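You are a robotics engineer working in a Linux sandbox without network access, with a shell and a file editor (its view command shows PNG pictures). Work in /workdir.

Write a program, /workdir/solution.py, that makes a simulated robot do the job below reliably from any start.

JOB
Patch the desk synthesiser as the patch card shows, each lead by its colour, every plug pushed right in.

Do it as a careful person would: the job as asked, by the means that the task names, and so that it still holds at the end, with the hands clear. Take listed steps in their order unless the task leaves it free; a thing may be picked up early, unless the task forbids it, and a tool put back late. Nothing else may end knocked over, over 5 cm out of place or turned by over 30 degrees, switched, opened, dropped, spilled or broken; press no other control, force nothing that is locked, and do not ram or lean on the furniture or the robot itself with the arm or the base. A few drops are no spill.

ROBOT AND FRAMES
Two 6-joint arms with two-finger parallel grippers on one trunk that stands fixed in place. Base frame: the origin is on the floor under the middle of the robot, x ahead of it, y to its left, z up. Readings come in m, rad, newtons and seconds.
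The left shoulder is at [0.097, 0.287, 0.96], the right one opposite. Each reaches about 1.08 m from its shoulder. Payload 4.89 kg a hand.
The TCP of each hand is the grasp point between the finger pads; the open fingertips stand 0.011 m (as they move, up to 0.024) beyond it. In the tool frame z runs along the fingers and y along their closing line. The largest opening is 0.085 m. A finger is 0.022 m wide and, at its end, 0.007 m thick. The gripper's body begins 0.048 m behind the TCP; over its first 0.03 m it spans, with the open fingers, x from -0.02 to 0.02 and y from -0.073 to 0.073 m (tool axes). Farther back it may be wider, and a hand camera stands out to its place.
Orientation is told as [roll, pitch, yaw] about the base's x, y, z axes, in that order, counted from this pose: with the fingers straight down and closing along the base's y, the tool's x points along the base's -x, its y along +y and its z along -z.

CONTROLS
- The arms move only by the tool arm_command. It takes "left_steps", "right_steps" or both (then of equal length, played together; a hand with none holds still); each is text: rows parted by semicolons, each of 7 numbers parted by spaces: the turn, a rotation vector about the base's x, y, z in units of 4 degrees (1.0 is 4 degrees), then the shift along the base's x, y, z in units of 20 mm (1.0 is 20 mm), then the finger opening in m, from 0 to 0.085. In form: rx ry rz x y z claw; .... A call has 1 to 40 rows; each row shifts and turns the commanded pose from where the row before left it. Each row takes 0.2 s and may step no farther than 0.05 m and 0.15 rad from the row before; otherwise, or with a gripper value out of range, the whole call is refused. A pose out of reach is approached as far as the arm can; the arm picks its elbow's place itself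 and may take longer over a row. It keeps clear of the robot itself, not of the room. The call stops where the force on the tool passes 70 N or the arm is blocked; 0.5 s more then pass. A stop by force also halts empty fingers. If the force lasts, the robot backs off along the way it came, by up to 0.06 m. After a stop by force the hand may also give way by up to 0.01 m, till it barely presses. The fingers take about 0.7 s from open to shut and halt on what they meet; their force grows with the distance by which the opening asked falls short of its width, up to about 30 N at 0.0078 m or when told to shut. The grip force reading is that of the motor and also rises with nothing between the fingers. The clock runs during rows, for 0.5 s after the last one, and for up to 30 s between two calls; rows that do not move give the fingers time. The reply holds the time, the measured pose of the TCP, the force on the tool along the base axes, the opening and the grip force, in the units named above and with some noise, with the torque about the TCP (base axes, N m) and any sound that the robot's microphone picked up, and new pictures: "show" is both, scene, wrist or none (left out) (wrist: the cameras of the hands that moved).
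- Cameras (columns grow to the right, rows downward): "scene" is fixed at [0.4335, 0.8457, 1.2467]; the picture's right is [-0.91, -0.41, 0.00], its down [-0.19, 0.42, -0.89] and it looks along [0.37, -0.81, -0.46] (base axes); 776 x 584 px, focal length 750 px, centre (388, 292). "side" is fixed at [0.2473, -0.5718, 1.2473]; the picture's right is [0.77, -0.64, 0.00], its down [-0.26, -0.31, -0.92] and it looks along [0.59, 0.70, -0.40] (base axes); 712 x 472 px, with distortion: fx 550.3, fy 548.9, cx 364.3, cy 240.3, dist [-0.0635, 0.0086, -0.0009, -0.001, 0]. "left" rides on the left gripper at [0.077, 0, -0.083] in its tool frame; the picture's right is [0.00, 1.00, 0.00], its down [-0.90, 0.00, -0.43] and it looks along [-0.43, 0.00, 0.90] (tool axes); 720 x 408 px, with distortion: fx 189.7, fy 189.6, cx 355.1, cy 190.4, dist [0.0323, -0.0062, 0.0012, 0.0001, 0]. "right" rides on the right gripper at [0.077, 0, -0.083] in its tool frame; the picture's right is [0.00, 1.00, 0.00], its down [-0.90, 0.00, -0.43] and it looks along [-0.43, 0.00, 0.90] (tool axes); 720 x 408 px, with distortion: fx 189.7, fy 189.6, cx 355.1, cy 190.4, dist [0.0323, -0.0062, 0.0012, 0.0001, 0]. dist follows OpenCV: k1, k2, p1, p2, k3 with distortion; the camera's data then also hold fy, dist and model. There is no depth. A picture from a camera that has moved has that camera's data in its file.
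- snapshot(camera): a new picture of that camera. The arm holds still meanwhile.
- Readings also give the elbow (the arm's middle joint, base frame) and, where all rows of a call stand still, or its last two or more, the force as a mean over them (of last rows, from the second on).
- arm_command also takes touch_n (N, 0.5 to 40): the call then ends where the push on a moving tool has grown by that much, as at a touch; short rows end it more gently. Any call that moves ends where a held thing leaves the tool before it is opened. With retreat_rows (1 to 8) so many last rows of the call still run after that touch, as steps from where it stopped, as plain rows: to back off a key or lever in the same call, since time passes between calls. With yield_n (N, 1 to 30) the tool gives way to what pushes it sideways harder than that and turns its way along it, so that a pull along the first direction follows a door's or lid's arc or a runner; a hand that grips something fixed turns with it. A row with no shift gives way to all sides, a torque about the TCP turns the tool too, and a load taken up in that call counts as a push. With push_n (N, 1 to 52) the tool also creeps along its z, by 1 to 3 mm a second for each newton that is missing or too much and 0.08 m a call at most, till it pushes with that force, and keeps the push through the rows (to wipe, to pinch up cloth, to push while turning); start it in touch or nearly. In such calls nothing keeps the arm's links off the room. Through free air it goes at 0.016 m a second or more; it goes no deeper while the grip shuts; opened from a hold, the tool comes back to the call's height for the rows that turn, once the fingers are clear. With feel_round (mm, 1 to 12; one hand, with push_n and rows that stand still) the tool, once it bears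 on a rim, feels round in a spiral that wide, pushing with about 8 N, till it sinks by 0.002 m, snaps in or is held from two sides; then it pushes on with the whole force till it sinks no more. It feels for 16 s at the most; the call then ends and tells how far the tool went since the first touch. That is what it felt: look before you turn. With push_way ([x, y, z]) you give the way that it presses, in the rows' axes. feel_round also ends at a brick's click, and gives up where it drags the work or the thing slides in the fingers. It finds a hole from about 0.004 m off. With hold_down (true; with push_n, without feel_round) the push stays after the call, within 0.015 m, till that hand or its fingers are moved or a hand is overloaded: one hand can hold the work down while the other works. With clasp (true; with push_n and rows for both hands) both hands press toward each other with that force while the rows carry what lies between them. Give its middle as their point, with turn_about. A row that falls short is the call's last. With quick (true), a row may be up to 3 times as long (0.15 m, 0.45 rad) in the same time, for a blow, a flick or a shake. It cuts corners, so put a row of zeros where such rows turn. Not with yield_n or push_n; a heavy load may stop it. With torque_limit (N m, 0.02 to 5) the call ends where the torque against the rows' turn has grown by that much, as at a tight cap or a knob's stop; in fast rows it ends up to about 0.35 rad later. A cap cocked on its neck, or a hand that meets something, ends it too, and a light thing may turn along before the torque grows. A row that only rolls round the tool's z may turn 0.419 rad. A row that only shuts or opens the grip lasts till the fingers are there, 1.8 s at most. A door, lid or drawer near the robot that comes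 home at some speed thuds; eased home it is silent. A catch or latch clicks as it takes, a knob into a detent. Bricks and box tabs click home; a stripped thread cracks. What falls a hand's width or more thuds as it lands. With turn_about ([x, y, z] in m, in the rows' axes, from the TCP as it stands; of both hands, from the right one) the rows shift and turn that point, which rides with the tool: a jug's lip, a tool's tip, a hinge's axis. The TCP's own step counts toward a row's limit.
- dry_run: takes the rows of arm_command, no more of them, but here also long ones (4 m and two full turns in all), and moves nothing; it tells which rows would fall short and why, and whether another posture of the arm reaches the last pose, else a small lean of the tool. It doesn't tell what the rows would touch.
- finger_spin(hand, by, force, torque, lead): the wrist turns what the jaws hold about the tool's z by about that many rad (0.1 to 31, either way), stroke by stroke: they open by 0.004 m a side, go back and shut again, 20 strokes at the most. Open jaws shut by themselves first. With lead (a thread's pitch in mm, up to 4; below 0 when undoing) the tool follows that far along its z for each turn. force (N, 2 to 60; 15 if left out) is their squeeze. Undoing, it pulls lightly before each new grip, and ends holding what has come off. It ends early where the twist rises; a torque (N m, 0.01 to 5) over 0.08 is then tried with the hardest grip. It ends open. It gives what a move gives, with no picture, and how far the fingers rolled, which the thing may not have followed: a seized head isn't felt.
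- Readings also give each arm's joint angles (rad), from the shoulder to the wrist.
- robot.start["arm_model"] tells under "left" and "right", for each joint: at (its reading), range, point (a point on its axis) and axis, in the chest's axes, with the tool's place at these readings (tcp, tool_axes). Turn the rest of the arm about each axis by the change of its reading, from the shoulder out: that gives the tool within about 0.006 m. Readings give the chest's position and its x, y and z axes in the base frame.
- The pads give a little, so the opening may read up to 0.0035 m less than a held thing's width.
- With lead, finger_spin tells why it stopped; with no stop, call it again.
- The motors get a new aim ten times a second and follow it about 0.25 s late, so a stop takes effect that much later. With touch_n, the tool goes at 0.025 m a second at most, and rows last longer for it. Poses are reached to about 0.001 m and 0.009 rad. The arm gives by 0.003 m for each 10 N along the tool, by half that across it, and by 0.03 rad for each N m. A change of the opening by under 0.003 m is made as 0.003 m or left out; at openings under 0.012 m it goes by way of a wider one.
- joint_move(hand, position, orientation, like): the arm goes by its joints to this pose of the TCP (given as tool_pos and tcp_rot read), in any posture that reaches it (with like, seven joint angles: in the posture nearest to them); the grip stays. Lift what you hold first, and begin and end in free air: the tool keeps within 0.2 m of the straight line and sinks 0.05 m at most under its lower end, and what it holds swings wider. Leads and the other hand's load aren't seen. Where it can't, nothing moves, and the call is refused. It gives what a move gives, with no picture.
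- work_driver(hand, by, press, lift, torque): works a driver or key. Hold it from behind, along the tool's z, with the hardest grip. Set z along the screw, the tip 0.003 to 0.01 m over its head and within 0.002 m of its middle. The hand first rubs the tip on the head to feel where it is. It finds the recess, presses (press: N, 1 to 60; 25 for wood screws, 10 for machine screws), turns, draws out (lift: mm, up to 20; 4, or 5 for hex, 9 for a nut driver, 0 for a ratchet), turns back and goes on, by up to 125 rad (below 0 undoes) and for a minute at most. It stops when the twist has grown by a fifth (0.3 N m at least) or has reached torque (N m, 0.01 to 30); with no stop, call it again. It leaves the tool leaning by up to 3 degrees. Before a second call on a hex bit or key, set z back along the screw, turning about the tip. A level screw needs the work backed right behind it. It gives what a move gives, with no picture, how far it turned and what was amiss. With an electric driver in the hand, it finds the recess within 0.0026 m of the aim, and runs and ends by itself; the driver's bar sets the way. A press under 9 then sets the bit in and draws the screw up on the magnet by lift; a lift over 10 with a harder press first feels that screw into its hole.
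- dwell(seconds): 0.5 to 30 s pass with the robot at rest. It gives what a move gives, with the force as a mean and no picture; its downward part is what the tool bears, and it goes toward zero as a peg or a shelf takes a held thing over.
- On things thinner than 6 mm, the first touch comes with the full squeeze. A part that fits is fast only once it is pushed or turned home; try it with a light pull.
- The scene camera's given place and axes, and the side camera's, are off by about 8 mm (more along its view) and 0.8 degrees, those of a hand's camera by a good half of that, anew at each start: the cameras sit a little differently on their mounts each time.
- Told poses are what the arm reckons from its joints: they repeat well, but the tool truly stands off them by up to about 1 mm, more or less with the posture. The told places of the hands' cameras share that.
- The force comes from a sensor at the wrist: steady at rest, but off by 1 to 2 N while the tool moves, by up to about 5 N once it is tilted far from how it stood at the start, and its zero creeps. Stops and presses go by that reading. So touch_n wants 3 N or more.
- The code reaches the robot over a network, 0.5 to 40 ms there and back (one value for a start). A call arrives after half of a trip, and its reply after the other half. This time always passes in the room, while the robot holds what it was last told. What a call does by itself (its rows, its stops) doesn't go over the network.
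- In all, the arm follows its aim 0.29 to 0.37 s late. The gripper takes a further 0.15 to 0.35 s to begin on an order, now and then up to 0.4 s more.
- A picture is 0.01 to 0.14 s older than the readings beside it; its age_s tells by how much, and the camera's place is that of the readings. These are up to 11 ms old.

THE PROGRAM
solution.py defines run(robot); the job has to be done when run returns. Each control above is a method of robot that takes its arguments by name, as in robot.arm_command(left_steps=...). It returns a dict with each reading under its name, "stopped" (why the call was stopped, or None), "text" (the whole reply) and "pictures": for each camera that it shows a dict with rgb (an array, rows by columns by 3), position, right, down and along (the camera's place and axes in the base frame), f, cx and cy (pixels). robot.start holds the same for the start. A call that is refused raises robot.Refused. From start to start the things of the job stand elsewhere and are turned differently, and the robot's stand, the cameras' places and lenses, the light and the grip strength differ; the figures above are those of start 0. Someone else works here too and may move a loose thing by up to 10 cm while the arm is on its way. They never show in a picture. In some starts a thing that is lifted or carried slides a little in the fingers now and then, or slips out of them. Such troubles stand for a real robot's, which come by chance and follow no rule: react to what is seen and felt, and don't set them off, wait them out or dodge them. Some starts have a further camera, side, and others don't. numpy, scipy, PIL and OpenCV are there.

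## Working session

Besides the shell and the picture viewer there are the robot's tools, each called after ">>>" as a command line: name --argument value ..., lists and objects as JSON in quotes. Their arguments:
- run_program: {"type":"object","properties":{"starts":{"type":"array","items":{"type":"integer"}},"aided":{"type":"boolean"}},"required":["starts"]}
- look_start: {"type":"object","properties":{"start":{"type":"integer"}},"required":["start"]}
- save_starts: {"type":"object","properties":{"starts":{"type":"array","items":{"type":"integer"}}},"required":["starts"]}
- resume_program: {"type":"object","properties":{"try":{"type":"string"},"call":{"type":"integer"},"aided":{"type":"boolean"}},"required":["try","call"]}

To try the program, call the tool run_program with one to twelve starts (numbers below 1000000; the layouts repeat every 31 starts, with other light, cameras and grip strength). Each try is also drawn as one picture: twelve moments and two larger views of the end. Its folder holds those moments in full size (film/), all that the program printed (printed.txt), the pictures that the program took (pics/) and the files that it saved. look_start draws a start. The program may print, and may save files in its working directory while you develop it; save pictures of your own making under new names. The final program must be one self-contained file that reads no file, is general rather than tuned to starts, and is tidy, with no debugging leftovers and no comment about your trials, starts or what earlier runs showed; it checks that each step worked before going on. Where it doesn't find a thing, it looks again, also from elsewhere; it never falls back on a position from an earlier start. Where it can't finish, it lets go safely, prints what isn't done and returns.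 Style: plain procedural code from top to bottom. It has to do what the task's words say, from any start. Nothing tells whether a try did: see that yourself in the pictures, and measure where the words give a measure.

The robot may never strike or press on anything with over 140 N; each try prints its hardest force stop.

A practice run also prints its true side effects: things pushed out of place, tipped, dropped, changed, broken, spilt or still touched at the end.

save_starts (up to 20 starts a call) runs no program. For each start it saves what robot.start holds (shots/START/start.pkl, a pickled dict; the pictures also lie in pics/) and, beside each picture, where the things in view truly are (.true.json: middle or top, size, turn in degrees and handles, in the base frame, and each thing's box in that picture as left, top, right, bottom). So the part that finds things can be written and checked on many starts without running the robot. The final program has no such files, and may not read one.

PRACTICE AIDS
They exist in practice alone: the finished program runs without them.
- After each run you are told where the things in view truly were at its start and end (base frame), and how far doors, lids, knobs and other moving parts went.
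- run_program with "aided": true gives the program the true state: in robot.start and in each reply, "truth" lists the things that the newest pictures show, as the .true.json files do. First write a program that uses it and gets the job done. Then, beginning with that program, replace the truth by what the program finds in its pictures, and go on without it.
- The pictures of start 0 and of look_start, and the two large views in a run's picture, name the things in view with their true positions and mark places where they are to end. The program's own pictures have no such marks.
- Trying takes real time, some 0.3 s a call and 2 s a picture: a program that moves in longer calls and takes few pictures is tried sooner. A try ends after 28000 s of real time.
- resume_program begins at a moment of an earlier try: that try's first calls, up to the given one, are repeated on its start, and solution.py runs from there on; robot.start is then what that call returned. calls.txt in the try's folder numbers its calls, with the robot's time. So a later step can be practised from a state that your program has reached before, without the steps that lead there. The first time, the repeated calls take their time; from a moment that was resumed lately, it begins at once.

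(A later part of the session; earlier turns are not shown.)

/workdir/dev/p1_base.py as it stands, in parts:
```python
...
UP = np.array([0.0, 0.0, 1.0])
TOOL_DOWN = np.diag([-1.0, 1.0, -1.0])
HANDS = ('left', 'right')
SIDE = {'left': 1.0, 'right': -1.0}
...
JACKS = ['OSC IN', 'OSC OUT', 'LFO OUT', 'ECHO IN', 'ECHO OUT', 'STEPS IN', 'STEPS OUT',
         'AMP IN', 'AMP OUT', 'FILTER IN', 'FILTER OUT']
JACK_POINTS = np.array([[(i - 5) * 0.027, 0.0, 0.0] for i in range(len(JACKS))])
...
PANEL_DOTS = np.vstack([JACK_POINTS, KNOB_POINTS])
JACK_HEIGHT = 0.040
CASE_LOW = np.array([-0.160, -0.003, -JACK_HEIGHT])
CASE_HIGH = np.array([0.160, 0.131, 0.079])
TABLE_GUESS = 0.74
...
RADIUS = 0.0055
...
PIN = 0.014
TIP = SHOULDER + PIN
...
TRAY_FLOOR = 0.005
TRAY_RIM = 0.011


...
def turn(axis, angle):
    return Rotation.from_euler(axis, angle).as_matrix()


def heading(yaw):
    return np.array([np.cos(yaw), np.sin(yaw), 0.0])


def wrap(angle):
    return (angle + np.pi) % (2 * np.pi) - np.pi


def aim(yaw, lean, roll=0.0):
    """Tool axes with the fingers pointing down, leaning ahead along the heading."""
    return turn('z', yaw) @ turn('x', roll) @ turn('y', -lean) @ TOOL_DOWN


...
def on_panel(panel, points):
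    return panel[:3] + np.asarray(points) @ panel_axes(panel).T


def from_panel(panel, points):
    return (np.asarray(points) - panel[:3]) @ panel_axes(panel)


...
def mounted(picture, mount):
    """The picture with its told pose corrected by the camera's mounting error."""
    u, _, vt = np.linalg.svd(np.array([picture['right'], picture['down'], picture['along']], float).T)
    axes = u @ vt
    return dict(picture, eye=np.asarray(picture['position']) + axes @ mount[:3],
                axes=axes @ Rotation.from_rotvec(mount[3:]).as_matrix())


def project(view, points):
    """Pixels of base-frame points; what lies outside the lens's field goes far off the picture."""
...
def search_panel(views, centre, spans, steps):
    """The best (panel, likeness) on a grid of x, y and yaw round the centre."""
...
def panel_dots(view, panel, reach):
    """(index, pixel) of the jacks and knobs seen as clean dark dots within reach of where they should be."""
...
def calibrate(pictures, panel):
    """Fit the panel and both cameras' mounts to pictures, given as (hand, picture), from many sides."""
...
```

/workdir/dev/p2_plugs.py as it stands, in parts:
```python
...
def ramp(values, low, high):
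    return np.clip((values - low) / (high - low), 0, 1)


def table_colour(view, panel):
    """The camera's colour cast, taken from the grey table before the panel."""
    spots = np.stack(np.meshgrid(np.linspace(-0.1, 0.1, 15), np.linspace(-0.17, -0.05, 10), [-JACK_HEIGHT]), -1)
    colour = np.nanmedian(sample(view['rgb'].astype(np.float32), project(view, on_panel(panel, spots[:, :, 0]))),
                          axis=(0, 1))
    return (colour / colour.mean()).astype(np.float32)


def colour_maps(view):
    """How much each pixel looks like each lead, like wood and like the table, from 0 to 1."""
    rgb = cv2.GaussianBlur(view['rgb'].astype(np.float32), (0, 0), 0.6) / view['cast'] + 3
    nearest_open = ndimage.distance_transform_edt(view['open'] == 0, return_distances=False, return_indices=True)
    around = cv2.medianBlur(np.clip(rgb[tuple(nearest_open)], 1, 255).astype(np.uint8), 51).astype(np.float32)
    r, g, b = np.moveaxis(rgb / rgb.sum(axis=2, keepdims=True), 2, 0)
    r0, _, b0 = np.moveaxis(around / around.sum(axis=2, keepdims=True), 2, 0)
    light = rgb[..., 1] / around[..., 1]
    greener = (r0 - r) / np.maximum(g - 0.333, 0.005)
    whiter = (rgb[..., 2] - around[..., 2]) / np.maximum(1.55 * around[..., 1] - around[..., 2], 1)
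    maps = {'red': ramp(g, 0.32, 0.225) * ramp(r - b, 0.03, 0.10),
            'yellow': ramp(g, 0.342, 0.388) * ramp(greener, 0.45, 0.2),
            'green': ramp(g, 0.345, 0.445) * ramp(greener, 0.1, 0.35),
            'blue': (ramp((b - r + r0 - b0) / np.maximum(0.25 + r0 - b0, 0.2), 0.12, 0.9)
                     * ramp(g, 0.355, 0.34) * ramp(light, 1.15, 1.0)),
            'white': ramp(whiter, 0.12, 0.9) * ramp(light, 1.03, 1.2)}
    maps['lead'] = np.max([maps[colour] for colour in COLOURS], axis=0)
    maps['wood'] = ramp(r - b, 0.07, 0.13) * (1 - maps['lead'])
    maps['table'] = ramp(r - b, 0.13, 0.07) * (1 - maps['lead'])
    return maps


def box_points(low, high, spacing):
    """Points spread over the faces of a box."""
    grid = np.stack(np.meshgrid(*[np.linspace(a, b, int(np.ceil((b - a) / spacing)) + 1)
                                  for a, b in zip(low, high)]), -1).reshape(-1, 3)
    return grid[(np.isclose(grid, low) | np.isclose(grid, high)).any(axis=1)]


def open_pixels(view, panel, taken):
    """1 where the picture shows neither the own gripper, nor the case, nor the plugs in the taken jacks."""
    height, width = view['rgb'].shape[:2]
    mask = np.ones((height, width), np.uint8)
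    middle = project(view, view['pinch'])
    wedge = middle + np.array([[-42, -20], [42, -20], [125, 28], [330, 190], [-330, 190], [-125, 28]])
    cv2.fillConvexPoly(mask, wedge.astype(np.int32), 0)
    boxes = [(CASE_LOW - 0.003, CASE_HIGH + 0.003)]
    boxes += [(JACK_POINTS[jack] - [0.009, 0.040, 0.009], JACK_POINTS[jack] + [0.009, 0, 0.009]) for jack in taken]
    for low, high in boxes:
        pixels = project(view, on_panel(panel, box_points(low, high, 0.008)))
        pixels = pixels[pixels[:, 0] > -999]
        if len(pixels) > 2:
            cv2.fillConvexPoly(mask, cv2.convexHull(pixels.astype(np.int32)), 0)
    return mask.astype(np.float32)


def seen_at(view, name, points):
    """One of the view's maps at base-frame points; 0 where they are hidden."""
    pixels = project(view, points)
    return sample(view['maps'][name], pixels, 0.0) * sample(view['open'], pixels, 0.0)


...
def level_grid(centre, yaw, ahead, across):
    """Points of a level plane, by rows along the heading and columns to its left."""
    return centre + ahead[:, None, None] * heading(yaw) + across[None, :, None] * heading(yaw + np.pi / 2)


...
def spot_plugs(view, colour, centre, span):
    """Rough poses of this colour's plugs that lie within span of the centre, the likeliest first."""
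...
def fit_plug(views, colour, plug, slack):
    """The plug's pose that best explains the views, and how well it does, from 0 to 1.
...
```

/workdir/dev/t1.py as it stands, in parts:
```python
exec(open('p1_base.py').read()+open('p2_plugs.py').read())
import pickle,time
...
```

```bash
cd /workdir/dev; python3 - <<'E'
s=open('p2_plugs.py').read()
s=s.replace("""                     * ramp(g, 0.355, 0.34) * ramp(light, 1.15, 1.0)),""","""                     * ramp(g, 0.355, 0.34) * np.maximum(ramp(light, 1.15, 1.0), ramp(b - r, 0.06, 0.12))),""")
s=s.replace("'white': ramp(whiter, 0.12, 0.9) * ramp(light, 1.03, 1.2)}","'white': ramp(whiter, 0.12, 0.9) * ramp(light, 1.03, 1.2) * ramp(b - r, 0.12, 0.06)}")
s=s.replace("[[-42, -20], [42, -20], [125, 28], [330, 190], [-330, 190], [-125, 28]]","[[-42, -17], [42, -17], [125, 28], [330, 190], [-330, 190], [-125, 28]]")
open('p2_plugs.py','w').write(s)
s=open('p1_base.py').read()
s=s.replace("""TRAY_RIM = 0.011
""","""
# A hand's pose is x, y, z of its pinch point (near the fingertips), its yaw, lean and roll.
PINCH = 0.021
GRIP_BACK = 0.003
GRIP_LEAN = 0.21
OPENING = 0.024
TRAVEL_HEIGHT = 0.17
CARRY_HEIGHT = 0.075
STIFFNESS = 4500.0
""")
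open('p1_base.py','w').write(s)
E
cat > p3_arms.py <<'E'


# ---------------------------------------------------------------- the arms

def pose_of(job, hand):
    axes = Rotation.from_euler('xyz', job['now'][hand + '_tcp_rot']).as_matrix() @ TOOL_DOWN
    yaw, roll, pitch = Rotation.from_matrix(axes @ TOOL_DOWN).as_euler('ZXY')
    return np.r_[job['now'][hand + '_tool_pos'] + PINCH * axes[:, 2], yaw, -pitch, roll]


def shifted(pose, shift):
    return np.r_[pose[:3] + shift, pose[3:]]


def table_height(job):
    return job['panel'][2] - JACK_HEIGHT


def at_height(job, pose, height):
    return np.r_[pose[:2], table_height(job) + height, pose[3:]]


def in_reach(hand, pose):
    """Whether the arm gets there without stretching straight or winding up its wrist."""
    fingers = aim(*pose[3:])[:, 2]
    wrist = pose[:3] - (0.242 + PINCH) * fingers - [0.06, SIDE[hand] * 0.42, 0.96]
    out = heading(np.arctan2(wrist[1], wrist[0]) + SIDE[hand] * np.arcsin(0.127 / max(np.hypot(*wrist[:2]), 0.2)))
    link = np.cross(fingers, np.cross(UP, out))
    link *= np.sign(link @ out) / np.linalg.norm(link)
    forearm_end = wrist - 0.1 * link
    return np.hypot(forearm_end @ out, forearm_end[2]) < 0.80 and abs(pose[3]) < 2.4


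def hand_points(pose, opening):
    """Points round the fingers, the knuckles and the camera."""
    heights = np.arange(0.0, 0.17, 0.008)
    half = opening / 2
    across = np.interp(heights, [0.0, 0.012, 0.037, 0.05, 0.088, 0.10, 0.125],
                       [half + 0.007, half + 0.012, half + 0.014, half + 0.030, 0.066, 0.066, 0.045])
    deep = np.interp(heights, [0.037, 0.045, 0.10, 0.12], [0.011, 0.02, 0.02, 0.04])
    points = [np.stack([x * deep, y * across, 0.003 - heights], -1) for x in (-1, 1) for y in np.linspace(-1, 1, 5)]
    camera = box_points(np.array([0.04, -0.045, -0.15]), np.array([0.105, 0.045, -0.085]), 0.025)
    return pose[:3] + np.vstack(points + [camera]) @ aim(*pose[3:]).T


def case_gap(job, points):
    """The least distance of the points from the synthesiser; below zero inside it."""
    local = from_panel(job['panel'], points)
    beyond = np.maximum(CASE_LOW - local, local - CASE_HIGH)
    return float(np.min(np.linalg.norm(np.maximum(beyond, 0), axis=-1) + np.minimum(beyond.max(axis=-1), 0)))


def steps_along(stops, stride):
    """Poses from the first stop through the others, close enough together for one row each."""
    poses = [stops[0]]
    for start, end in zip(stops, stops[1:]):
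        count = max(np.linalg.norm(end[:3] - start[:3]) / stride, np.linalg.norm(end[3:] - start[3:]) / 0.12, 1)
        poses += list(np.linspace(start, end, int(np.ceil(count)) + 1)[1:])
    return poses


def move(job, hand, stops, stride=0.04, rest=2, **options):
    """Take the hand through the stops. Returns why it was stopped on the way, or None."""
    poses = steps_along([pose_of(job, hand)] + list(stops), stride)
    axes = [aim(*pose[3:]) for pose in poses]
    tcps = [pose[:3] - PINCH * tool[:, 2] for pose, tool in zip(poses, axes)]
    rows = [np.r_[Rotation.from_matrix(axes[i + 1] @ axes[i].T).as_rotvec(degrees=True) / 4,
                  (tcps[i + 1] - tcps[i]) / 0.02] for i in range(len(poses) - 1)]
    return play(job, hand, rows + [np.zeros(6)] * rest, **options)


def nudge(job, hand, shift, stride=0.001, rest=2, **options):
    """Shift the commanded pose, which lies ahead of the measured one while the hand presses."""
    count = max(int(np.ceil(np.linalg.norm(shift) / stride)), 1)
    return play(job, hand, [np.r_[0, 0, 0, shift / 0.02 / count]] * count + [np.zeros(6)] * rest, **options)


def play(job, hand, rows, **options):
    for first in range(0, len(rows), 40):
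        text = ';'.join(' '.join('%.5f' % value for value in np.r_[row, job['claw'][hand]])
                        for row in rows[first:first + 40])
        job['now'] = job['robot'].arm_command(**{hand + '_steps': text}, **options)
        job['heard'] += ' '.join(line for line in job['now']['text'].splitlines() if 'heard' in line)
        if job['now']['stopped']:
            return job['now']['stopped']
    return None


def set_fingers(job, hand, opening):
    job['claw'][hand] = opening
    play(job, hand, [np.zeros(6)] * 3)


def holds_plug(job, hand):
    return 0.007 < job['now'][hand + '_grip_width'] < 0.0135


def route_gap(job, stops, opening):
    return min(case_gap(job, hand_points(pose, opening)) for pose in steps_along(stops, 0.015))


def travel(job, hand, goal):
    """Take the empty hand to the goal: straight where that is well clear of everything, else over the top."""
    start = pose_of(job, hand)
    stops = [start, goal]
    ends = min(route_gap(job, [pose], job['claw'][hand]) for pose in stops)
    low = min(start[2], goal[2]) < table_height(job) + 0.065 and np.linalg.norm(goal[:2] - start[:2]) > 0.04
    if low or route_gap(job, stops, job['claw'][hand]) < min(0.02, ends - 0.001):
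        for height in (0.075, 0.11, TRAVEL_HEIGHT):
            tops = [at_height(job, pose, max(height, pose[2] - table_height(job))) for pose in (start, goal)]
            stops = [start] + tops + [goal]
            if route_gap(job, tops, job['claw'][hand]) > 0.02:
                break
    return move(job, hand, stops[1:])


def park_pose(hand):
    return np.array([0.60, SIDE[hand] * 0.30, 1.02, -SIDE[hand] * 0.3, 0.45, 0.0])


def take_turn(job, hand):
    """Get the other hand out of the way before this one works."""
    other = HANDS[1 - HANDS.index(hand)]
    if np.linalg.norm(pose_of(job, other)[:3] - park_pose(other)[:3]) > 0.02:
        travel(job, other, park_pose(other))


def snapshot(job, hand):
    return job['robot'].snapshot(camera=hand)['pictures'][hand]


def look(job, hand):
    """A new view from the hand, with all that is needed to read it."""
    view = mounted(snapshot(job, hand), job['mounts'][hand])
    view.update(pinch=pose_of(job, hand)[:3], cast=job['casts'][hand])
    view['open'] = open_pixels(view, job['panel'], job['taken'])
    view['maps'] = colour_maps(view)
    return view
E
cat > p4_job.py <<'E'


# ---------------------------------------------------------------- the survey

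def before_panel(job, place, yaw, lean, roll=0.0):
    """A hand's pose given from the panel."""
    return np.r_[on_panel(job['panel'], place), job['panel'][3] + yaw, lean, roll]


def survey(job):
    """Find the synthesiser and measure it, the cameras' mounts and their colour casts."""
    for shift in ([0, 0, 0], [-0.06, 0, 0.08], [0.03, 0, -0.04]):
        views = []
        for hand in HANDS:
            move(job, hand, [shifted(park_pose(hand), shift)])
            views.append(mounted(snapshot(job, hand), np.zeros(6)))
        job['panel'], likeness = search_panel(views, np.array([0.84, 0.0, TABLE_GUESS + JACK_HEIGHT, 0.0]),
                                              (0.18, 0.22, 0.8), (0.008, 0.006, 0.05))
        if likeness < 0.35:
            continue
        job['casts'] = {hand: table_colour(view, job['panel']) for hand, view in zip(HANDS, views)}
        pictures = []
        for hand in HANDS:
            take_turn(job, hand)
            for across, back, up, yaw, lean in [(-0.14, -0.135, 0.12, -0.5, 0.65), (-0.03, -0.135, 0.10, 0.3, 0.65),
                                                (-0.06, -0.065, 0.05, 0.0, 0.2), (-0.06, -0.12, 0.087, -0.1, 0.9)]:
                move(job, hand, [before_panel(job, [SIDE[hand] * across, back, up], SIDE[hand] * yaw, lean)])
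                pictures.append((hand, snapshot(job, hand)))
        job['panel'], job['mounts'], good = calibrate(pictures, job['panel'])
        if good:
            return True
    return False


def update_panel(job, view):
    """Measure the panel anew in a view of its front. Returns whether it was seen."""
    def misfit(change, panel, dots):
        points = on_panel(panel + np.insert(change, 2, 0), PANEL_DOTS[[index for index, _ in dots]])
        return np.r_[(project(view, points) - [pixel for _, pixel in dots]).ravel(), change * [30, 30, 10]]

    panel = job['panel']
    for spans, steps in [(None, None), ((0.012, 0.012, 0.06), (0.002, 0.002, 0.015)),
                         ((0.12, 0.12, 0.5), (0.004, 0.004, 0.04))]:
        if spans:
            panel = search_panel([view], job['panel'], spans, steps)[0]
            panel = search_panel([view], panel, (0.004, 0.004, 0.04), (0.001, 0.001, 0.01))[0]
        dots = panel_dots(view, panel, 0.003)
        if len(dots) >= 5 and search_panel([view], panel, (0, 0, 0), (1, 1, 1))[1] > 0.4:
            fit = least_squares(misfit, np.zeros(3), args=(panel, dots), x_scale=1e-3, loss='soft_l1', f_scale=0.3)
            if np.median(np.abs(fit.fun)) < 0.5:
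                job['panel'] = panel + np.insert(fit.x, 2, 0)
                return True
    return False


# ---------------------------------------------------------------- finding a plug

def floor_under(job, view, place):
    """The height of the tray or the table, whichever lies round the place."""
    steps = np.arange(-0.02, 0.021, 0.002)
    around = level_grid(place, 0.0, steps, steps)
    on_tray = seen_at(view, 'wood', around).sum() > seen_at(view, 'table', around).sum()
    return table_height(job) + TRAY_FLOOR * on_tray


def loose_plugs(job, view, colour, centre, span):
    """This colour's plugs that lie near the centre, the clearest first."""
    found = []
    for plug in spot_plugs(view, colour, np.r_[centre[:2], table_height(job) + TRAY_FLOOR + RADIUS], span):
        sight = plug[:3] - view['eye']
        plug[:3] += sight * (floor_under(job, view, plug[:3]) + RADIUS - plug[2]) / sight[2]
        for start in (plug, np.r_[plug[:3] - 0.009 * heading(plug[3]), plug[3] + np.pi, 0.0]):
            pose, likeness = fit_plug([view], colour, start, np.array([1e-4, 1e-3]))
            pose[3] = wrap(pose[3])
            if likeness > 0.85 and abs(pose[1]) < 0.55 and case_gap(job, pose[None, :3]) > 0:
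                found.append((likeness, pose))
    plugs = []
    for _, pose in sorted(found, key=lambda entry: -entry[0]):
        if all(np.linalg.norm(pose[:3] - other[:3]) > 0.016 for other in plugs):
            plugs.append(pose)
    return plugs


def hand_for(job, place):
    return 'left' if place[1] > 0.3 * job['panel'][1] else 'right'


def overview(job, colour, place, yaw):
    """Look down on the place from above everything and return this colour's loose plugs."""
    hand = hand_for(job, place)
    poses = [at_height(job, np.r_[np.r_[place[:2], 0] - back * heading(yaw), yaw, lean, 0.0], TRAVEL_HEIGHT)
             for back, lean in [(0.0, 0.15), (0.03, 0.3), (0.07, 0.4), (0.12, 0.5), (0.2, 0.6)]]
    take_turn(job, hand)
    travel(job, hand, next((pose for pose in poses if in_reach(hand, pose)), poses[-1]))
    return loose_plugs(job, look(job, hand), colour, place, 0.24)


def close_look(job, colour, plug):
    """Hover over a plug. Returns the hand, the view and the plug as seen there, or None."""
    hand = hand_for(job, plug)
    yaws = [plug[3]] if abs(plug[3]) < 2.0 else []
    poses = [np.r_[plug[:3] + height * UP + ahead * heading(yaw), yaw, lean, 0.0]
             for ahead, lean in [(0.015, GRIP_LEAN), (-0.01, 0.45)]
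             for yaw in yaws + [wrap(plug[3] + np.pi), 0.0] for height in (0.045, 0.07, 0.10, 0.135)]
    poses = [pose for pose in poses if in_reach(hand, pose) and route_gap(job, [pose], OPENING) > 0.010]
    if not poses:
        return None
    take_turn(job, hand)
    travel(job, hand, poses[0])
    view = look(job, hand)
    plugs = loose_plugs(job, view, colour, plug, 0.06)
    return (hand, view, min(plugs, key=lambda seen: np.linalg.norm(seen[:3] - plug[:3]))) if plugs else None


def find_plug(job, colour):
    """Look for a loose plug of this colour: where its lead was last seen, then all over the table."""
    places = [on_panel(job['panel'], [side * 0.28, 0.05, 0]) for side in (-1, 1)]
    places += [np.array([x, y, 0]) for x in (0.72, 0.98) for y in (0.3, 0.0, -0.3)]
    if colour in job['last_seen']:
        places.insert(0, job['last_seen'][colour])
    for yaw in (0.0, 0.5):
        for place in places:
            plugs = overview(job, colour, place, -np.sign(place[1]) * yaw)
            for plug in sorted(plugs, key=lambda plug: -case_gap(job, plug[None, :3]))[:3]:
                found = close_look(job, colour, plug)
                if found:
                    job['last_seen'][colour] = found[2][:3]
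                    return found
    return None


# ---------------------------------------------------------------- taking a plug

def grip_pose(plug, lean=GRIP_LEAN, roll=0.0, reverse=False):
    return np.r_[plug[:3] - GRIP_BACK * heading(plug[3]), wrap(plug[3] + np.pi * reverse), lean, roll]


def finger_trouble(job, view, pose, side, opening):
    """The share of a fingertip's landing place that cables or the tray's rim take up."""
    def patch(length, inner, outer):
        return level_grid(pose[:3], pose[3], np.arange(-length, length, 0.001), side * np.arange(inner, outer, 0.001))

    on_tray = pose[2] > table_height(job) + RADIUS + TRAY_FLOOR / 2
    outer = opening / 2 + 0.008
    cables = seen_at(view, 'lead', patch(0.012, 0.009, outer)) > 0.45
    margin = 0.005 * on_tray
    other_floor = seen_at(view, 'table' if on_tray else 'wood', patch(0.012 + margin, 0.009, outer + margin)) > 0.6
    return max(cables.mean(), other_floor.mean())


def grip_fits(job, hand, pose, opening, gap):
    return in_reach(hand, pose) and route_gap(job, [pose, shifted(pose, 0.04 * UP)], opening) > gap


def choose_grips(job, hand, view, plug):
    """(pose, opening, neat) of the possible grips, the best first. Only a neat grip is fit for plugging in."""
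    grips = []
    pose = grip_pose(plug)
    for opening in (OPENING, 0.018):
        trouble = max(finger_trouble(job, view, pose, side, opening) for side in (-1, 1))
        if grip_fits(job, hand, pose, opening, 0.003):
            grips.append((trouble * 20 + (opening < OPENING) * 0.5, pose, opening, True))
    for reverse in (False, True):
        for roll in (0.0, 0.28, -0.28, 0.4, -0.4, 0.6, -0.6):
            pose = grip_pose(plug, 0.03, roll, reverse)
            low_sides = [-np.sign(roll)] if roll else [-1, 1]
            trouble = max(finger_trouble(job, view, pose, side, 0.018) for side in low_sides)
            if grip_fits(job, hand, pose, 0.018, 0.003):
                grips.append((1.3 + min(trouble * 10, 1.0) + 2 * abs(roll) + reverse, pose, 0.018, False))
    return [grip[1:] for grip in sorted(grips, key=lambda grip: grip[0])]


def lowest_corner(pose, opening):
    return hand_points(pose, opening)[:, 2].min()


def feel_floor(job, hand, pose, floor):
    """Lower the hand over this pose until it touches. Returns the fingertips' height there, or None."""
    opening = job['now'][hand + '_grip_width']
    down = shifted(pose, (floor - lowest_corner(pose, opening)) * UP)
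    if not move(job, hand, [shifted(down, 0.014 * UP)], stride=0.005, rest=0, touch_n=5):
        if not move(job, hand, [shifted(down, -0.008 * UP)], stride=0.0012, rest=0, touch_n=3):
            return None
    return lowest_corner(pose_of(job, hand), opening)


def pick(job, hand, plug, pose, opening):
    """Pinch the plug with the fingertips on the floor beside it.

    Returns how far its axis lies above the pinch point, or None where the fingers came down on something else.
    """
    floor = plug[2] - RADIUS
    job['claw'][hand] = opening
    travel(job, hand, shifted(pose, 0.03 * UP))
    felt = feel_floor(job, hand, pose, floor)
    if felt is None or felt > floor + 0.009:
        return None
    nudge(job, hand, (0.0007 - (opening / 2 - RADIUS) * abs(np.sin(pose[5]))) * UP, rest=0)
    set_fingers(job, hand, 0.0)
    return felt + RADIUS - pose_of(job, hand)[2] if abs(felt - floor) < 0.002 else None


def free_spot(job, hand, view, pose):
    """A pose nearby where the held plug would lie flat, with room for a neat grip."""
    steps = np.arange(-0.15, 0.151, 0.01)
    spots = level_grid(pose[:3], 0.0, steps, steps).reshape(-1, 3)
    yaws = [pose[3] * share for share in (1.0, 0.6, 0.3, 0.0)]
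    tries = sorted(((np.linalg.norm(spot - pose[:3]) + 0.04 * abs(yaw - pose[3]), spot, yaw)
                    for spot in spots if spot[0] > 0.64 for yaw in yaws), key=lambda entry: entry[0])
    for width, gap in ((0.028, 0.015), (0.022, 0.006), (0.012, 0.006)):
        for _, spot, yaw in tries:
            area = level_grid(np.r_[spot[:2], table_height(job) + RADIUS], yaw, np.arange(-0.036, 0.036, 0.003),
                              np.arange(-width, width + 0.001, 0.003))
            for name, floor in (('wood', TRAY_FLOOR), ('table', 0.0)):
                place = at_height(job, np.r_[spot, yaw, GRIP_LEAN, 0.0], floor + RADIUS)
                if (seen_at(view, name, area + floor * UP) > 0.5).mean() > 0.985 \
                        and grip_fits(job, hand, place, OPENING, gap):
                    return place
    return at_height(job, before_panel(job, [-SIDE[hand] * 0.12, -0.14, 0], 0.0, GRIP_LEAN), RADIUS)


def lay_down(job, hand, view, height):
    """Carry the held plug at this height to a free spot, and leave it there. Returns the spot."""
    start = pose_of(job, hand)
    spot = free_spot(job, hand, view, start)
    goal = np.r_[spot[:4], start[4:]] if height < CARRY_HEIGHT else spot
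    carry(job, hand, at_height(job, goal, height), height)
    feel_floor(job, hand, goal, spot[2] - RADIUS)
    nudge(job, hand, 0.0012 * UP, rest=0)
    let_go(job, hand)
    return spot


def let_go(job, hand):
    """Open the fingers a little and draw them straight back."""
    set_fingers(job, hand, 0.018)
    pose = pose_of(job, hand)
    move(job, hand, [shifted(pose, -0.022 * aim(*pose[3:])[:, 2])], stride=0.008, rest=0)


def carry(job, hand, goal, height):
    """Lift the held plug and take it to the goal, round the synthesiser rather than over it."""
    start = pose_of(job, hand)
    lifted = at_height(job, start, height)
    across, back, _ = from_panel(job['panel'], start[:3])
    routes = [[lifted, goal]]
    for aside in (0.0, 0.03, 0.06):
        out = np.sign(across) * aside
        corners = [np.r_[on_panel(job['panel'], [across + out, depth, 0])[:2], lifted[2:]]
                   for depth in (back, min(back, -0.09))]
        routes.append([lifted] + corners + [goal])

    def gap(route):
        pins = np.array([pose[:3] + (TIP + GRIP_BACK) * heading(pose[3]) for pose in steps_along(route, 0.015)])
        return min(route_gap(job, route, 2 * RADIUS), case_gap(job, pins))

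    wanted = min(0.02, gap([lifted]) - 0.001, gap([goal]) - 0.001)
    route = next((route for route in routes if gap(route) > wanted), max(routes, key=gap))
    move(job, hand, route, stride=0.02)


# ---------------------------------------------------------------- plugging in

def pin_at(job, hand, jack, hold, depth, above=0.0):
    """The pose that holds the plug square to the panel, the tip of its pin at this depth in the jack."""
    for roll in np.arange(0.0, 0.8, 0.06) * -SIDE[hand]:
        level = turn('z', job['panel'][3]) @ turn('x', roll)
        pinch = on_panel(job['panel'], JACK_POINTS[jack]) - level @ [hold['reach'], 0, hold['rise']]
        pose = np.r_[pinch, job['panel'][3], hold['lean'], roll]
        if in_reach(hand, shifted(pose, (PIN + 0.008) * level[:, 0])):
            break
    return shifted(pose, depth * level[:, 0] + above * UP)


def plug_in(job, hand, jack, hold):
    """Carry the held plug to the jack and push it home. Returns whether it went in."""
    carry(job, hand, pin_at(job, hand, jack, hold, -0.06, CARRY_HEIGHT - JACK_HEIGHT), CARRY_HEIGHT)
    if not holds_plug(job, hand):
        return False
    update_panel(job, look(job, hand))
    move(job, hand, [pin_at(job, hand, jack, hold, -0.012, 0.014), pin_at(job, hand, jack, hold, -0.006)], stride=0.012)
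    update_panel(job, look(job, hand))
    inward = heading(job['panel'][3])
    mouth = pin_at(job, hand, jack, hold, 0.0)

    def depth():
        return (pose_of(job, hand)[:3] - mouth[:3]) @ inward

    move(job, hand, [shifted(mouth, -0.004 * inward)], stride=0.002)
    job['heard'] = ''
    move(job, hand, [shifted(mouth, 0.009 * inward)], stride=0.0012, rest=0, touch_n=8)
    if depth() < 0.0035:
        play(job, hand, [np.zeros(6)] * 5, feel_round=6, push_n=15, push_way=list(inward))
        if depth() < 0.0035:
            return False
        move(job, hand, [shifted(mouth, depth() * inward)], stride=0.001)
    resting = np.array(job['now'][hand + '_force'])
    ahead = depth()
    for step in [PIN + 0.003 - ahead] + [0.002] * 5:
        if 'snap' in job['heard'] or (resting - job['now'][hand + '_force']) @ inward > 42:
            break
        ahead = depth() if nudge(job, hand, step * inward, stride=0.0015) else ahead + step
    nudge(job, hand, (depth() - ahead + 0.0005) * inward)
    return 'snap' in job['heard']


def back_off(job, hand):
    """Take the hand from the panel to where it has a view of it."""
    pose = pose_of(job, hand)
    across, back, up = from_panel(job['panel'], pose[:3])
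    if back > -0.08:
        move(job, hand, [before_panel(job, [across, -0.09, max(up, 0.045)], 0.0, GRIP_LEAN, pose[5])], stride=0.015)


def patch_jack(job, colour, jack):
    """Put a loose plug of this colour into the jack. Returns whether it is in."""
    misses = 0
    for _ in range(10):
        found = find_plug(job, colour)
        if not found:
            return False
        hand, view, plug = found
        grips = choose_grips(job, hand, view, plug)
        if not grips:
            continue
        pose, opening, neat = grips[misses % len(grips)]
        rise = pick(job, hand, plug, pose, opening)
        if not holds_plug(job, hand):
            misses += 1
            let_go(job, hand)
            continue
        misses = 0
        if not neat or rise is None:
            job['last_seen'][colour] = lay_down(job, hand, view, 0.035)[:3]
            continue
        hold = {'reach': TIP + GRIP_BACK, 'rise': rise, 'lean': pose_of(job, hand)[4]}
        if plug_in(job, hand, jack, hold):
            let_go(job, hand)
            job['taken'][jack] = colour
            back_off(job, hand)
            update_panel(job, look(job, hand))
            return True
        if holds_plug(job, hand):
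            nudge(job, hand, -0.02 * heading(job['panel'][3]), stride=0.004)
            back_off(job, hand)
            job['last_seen'][colour] = lay_down(job, hand, look(job, hand), CARRY_HEIGHT)[:3]
        else:
            set_fingers(job, hand, OPENING)
            back_off(job, hand)
    return False


def run(robot):
    job = {'robot': robot, 'now': robot.start, 'claw': {hand: OPENING for hand in HANDS}, 'heard': '',
           'taken': {}, 'last_seen': {}}
    if not survey(job):
        print('Not done: the synthesiser was not found.')
        return
    patch = [('blue', 3, 10), ('yellow', 2, 5), ('red', 1, 9)]
    patch = [('blue', 3, 10), ('white', 7, 4), ('yellow', 2, 5), ('green', 6, 0), ('red', 1, 9)]
    for colour, *jacks in patch:
        job['last_seen'].setdefault(colour, on_panel(job['panel'], [-0.28 if colour in ('blue', 'yellow', 'red') else 0.26, 0.05, 0]))
        for jack in jacks:
            if not patch_jack(job, colour, jack):
                print('Not done: the %s lead is not in %s.' % (colour, JACKS[jack]))
    for hand in HANDS:
        travel(job, hand, park_pose(hand))
E
cat > log_tail.py <<'E'


import pickle as _pickle, time as _time
_LOG = []
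_T0 = _time.time()
_TRACE = open('trace.txt', 'w')
def _say(*a):
    print(*a, file=_TRACE, flush=True)
def _r(x):
    if isinstance(x, np.ndarray): return '[' + ' '.join('%.4f' % v for v in x.ravel()) + ']' if x.size < 10 else '<arr>'
    if isinstance(x, (float, np.floating)): return '%.4f' % x
    if isinstance(x, dict): return '<d>' if len(x) > 5 else '{' + ', '.join('%s:%s' % (k, _r(v)) for k, v in x.items()) + '}'
    if isinstance(x, (list, tuple)): return '(' + ', '.join(_r(v) for v in x[:4]) + ')'
    return str(x)[:60]
_STACK = []
_CALLS = [0]
def _wrap(name):
    f = globals()[name]
    def g(job, *a, **k):
        _STACK.append(name)
        _say('  ' * len(_STACK) + '>', name, *[_r(x) for x in a], 'call', _CALLS[0], 't', job['now']['t'], 'real %d' % (_time.time() - _T0))
        out = f(job, *a, **k)
        _say('  ' * len(_STACK) + '<', name, _r(out))
        _STACK.pop()
        return out
    globals()[name] = g
for _n in ['survey', 'overview', 'close_look', 'choose_grips', 'pick', 'feel_floor', 'lay_down', 'plug_in', 'patch_jack', 'update_panel', 'carry', 'read_card', 'check_hold', 'check_jacks', 'measure_hold']:
    if _n in globals(): _wrap(_n)
_play = play
def play(job, hand, rows, **options):
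    out = _play(job, hand, rows, **options)
    _CALLS[0] += -(-len(rows) // 40)
    n = job['now']
    if out or _STACK[-1:] in (['plug_in'], ['pick'], ['feel_floor']) or 'heard' in n['text']:
        p = pose_of(job, hand)
        _say('  ' * len(_STACK) + '   .', hand[0], len(rows), 'P', (from_panel(job['panel'], p[:3]) * 1000).round(1) if 'panel' in job else '', np.degrees(p[3:]).round(1), 'F', n[hand + '_force'], 'w', n[hand + '_grip_width'], str(out)[:70] if out else '', [l for l in n['text'].splitlines() if 'heard' in l] or '')
    return out
def snapshot(job, hand):
    r = job['robot'].snapshot(camera=hand)
    _CALLS[0] += 1
    e = dict(tag='/'.join(_STACK), hand=hand, pic=r['pictures'][hand], truth=r.get('truth'), now={k: v for k, v in job['now'].items() if k not in ('pictures', 'truth')},
             job={k: (dict(v) if isinstance(v, dict) else v) for k, v in job.items() if k not in ('robot', 'now')}, call=_CALLS[0])
    _pickle.dump(e, open('v%03d.pkl' % len(_LOG), 'wb'))
    _say('  ' * len(_STACK) + '   # view', len(_LOG))
    _LOG.append(1)
    return r['pictures'][hand]
E
cat > build.sh <<'E'
#!/bin/bash
cd /workdir/dev
cat p1_base.py p2_plugs.py p2b_card.py p3_arms.py p4_job.py "$@" > ../solution.py 2>/dev/null
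python3 -m py_compile ../solution.py && wc -l ../solution.py
E
chmod +x build.sh; touch p2b_card.py; ./build.sh log_tail.py
```

```text
913 ../solution.py
```

>>> run_program --starts '[0]' --aided true

```text
start 0: the program ran to its end; ended at 3706 s after 2010 calls; force stops 0; side effects: none; picture: runs/009_start0/film.png
truly, at the start (base frame, m): yellow patch lead middle [0.757, 0.377, 0.747]; yellow patch plug middle [0.888, 0.388, 0.75], turned -92.0 degrees; yellow patch plug middle [0.887, 0.356, 0.75], turned -92.0 degrees; green patch lead middle [0.761, -0.264, 0.747]; green patch plug middle [0.892, -0.267, 0.75], turned -98.0 degrees; green patch plug middle [0.888, -0.298, 0.75], turned -98.0 degrees; red patch lead middle [0.76, 0.439, 0.747]; red patch plug middle [0.89, 0.45, 0.75], turned -92.0 degrees; red patch plug middle [0.889, 0.418, 0.75], turned -92.0 degrees; blue patch lead middle [0.755, 0.315, 0.747]; blue patch plug middle [0.885, 0.325, 0.75], turned -92.0 degrees; blue patch plug middle [0.884, 0.295, 0.75], turned -92.0 degrees; white patch lead middle [0.773, -0.181, 0.747]; white patch plug middle [0.904, -0.184, 0.75], turned -98.0 degrees; white patch plug middle [0.9, -0.215, 0.75], turned -98.0 degrees; left lead tray middle [0.783, 0.376, 0.745], turned -92.0 degrees
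truly, at the end (base frame, m): yellow patch lead middle [0.762, 0.141, 0.752]; yellow patch plug middle [0.812, -0.015, 0.748], turned -124.0 degrees; yellow patch plug middle [0.813, 0.316, 0.751], turned -19.0 degrees; green patch lead middle [0.75, 0.038, 0.756]; green patch plug middle [0.836, 0.212, 0.78], turned -65.0 degrees; green patch plug middle [0.842, -0.125, 0.745], turned -124.0 degrees; red patch lead middle [0.768, 0.064, 0.769]; red patch plug middle [0.847, 0.187, 0.78], turned -65.0 degrees; red patch plug middle [0.873, -0.039, 0.745], turned 102.0 degrees; blue patch lead middle [0.75, 0.052, 0.752]; blue patch plug middle [0.869, 0.138, 0.78], turned -65.0 degrees; blue patch plug middle [0.793, -0.054, 0.746], turned -118.0 degrees; white patch lead middle [0.771, 0.006, 0.756]; white patch plug middle [0.748, 0.134, 0.746], turned 165.0 degrees; white patch plug middle [0.914, 0.04, 0.78], turned -66.0 degrees; empty can middle [0.445, -0.61, 0.957], turned 180.0 degrees
Not done: the blue lead is not in FILTER OUT.
Not done: the white lead is not in ECHO OUT.
Not done: the yellow lead is not in LFO OUT.
Not done: the yellow lead is not in STEPS IN.
Not done: the green lead is not in STEPS OUT.
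Not done: the red lead is not in FILTER IN.
```

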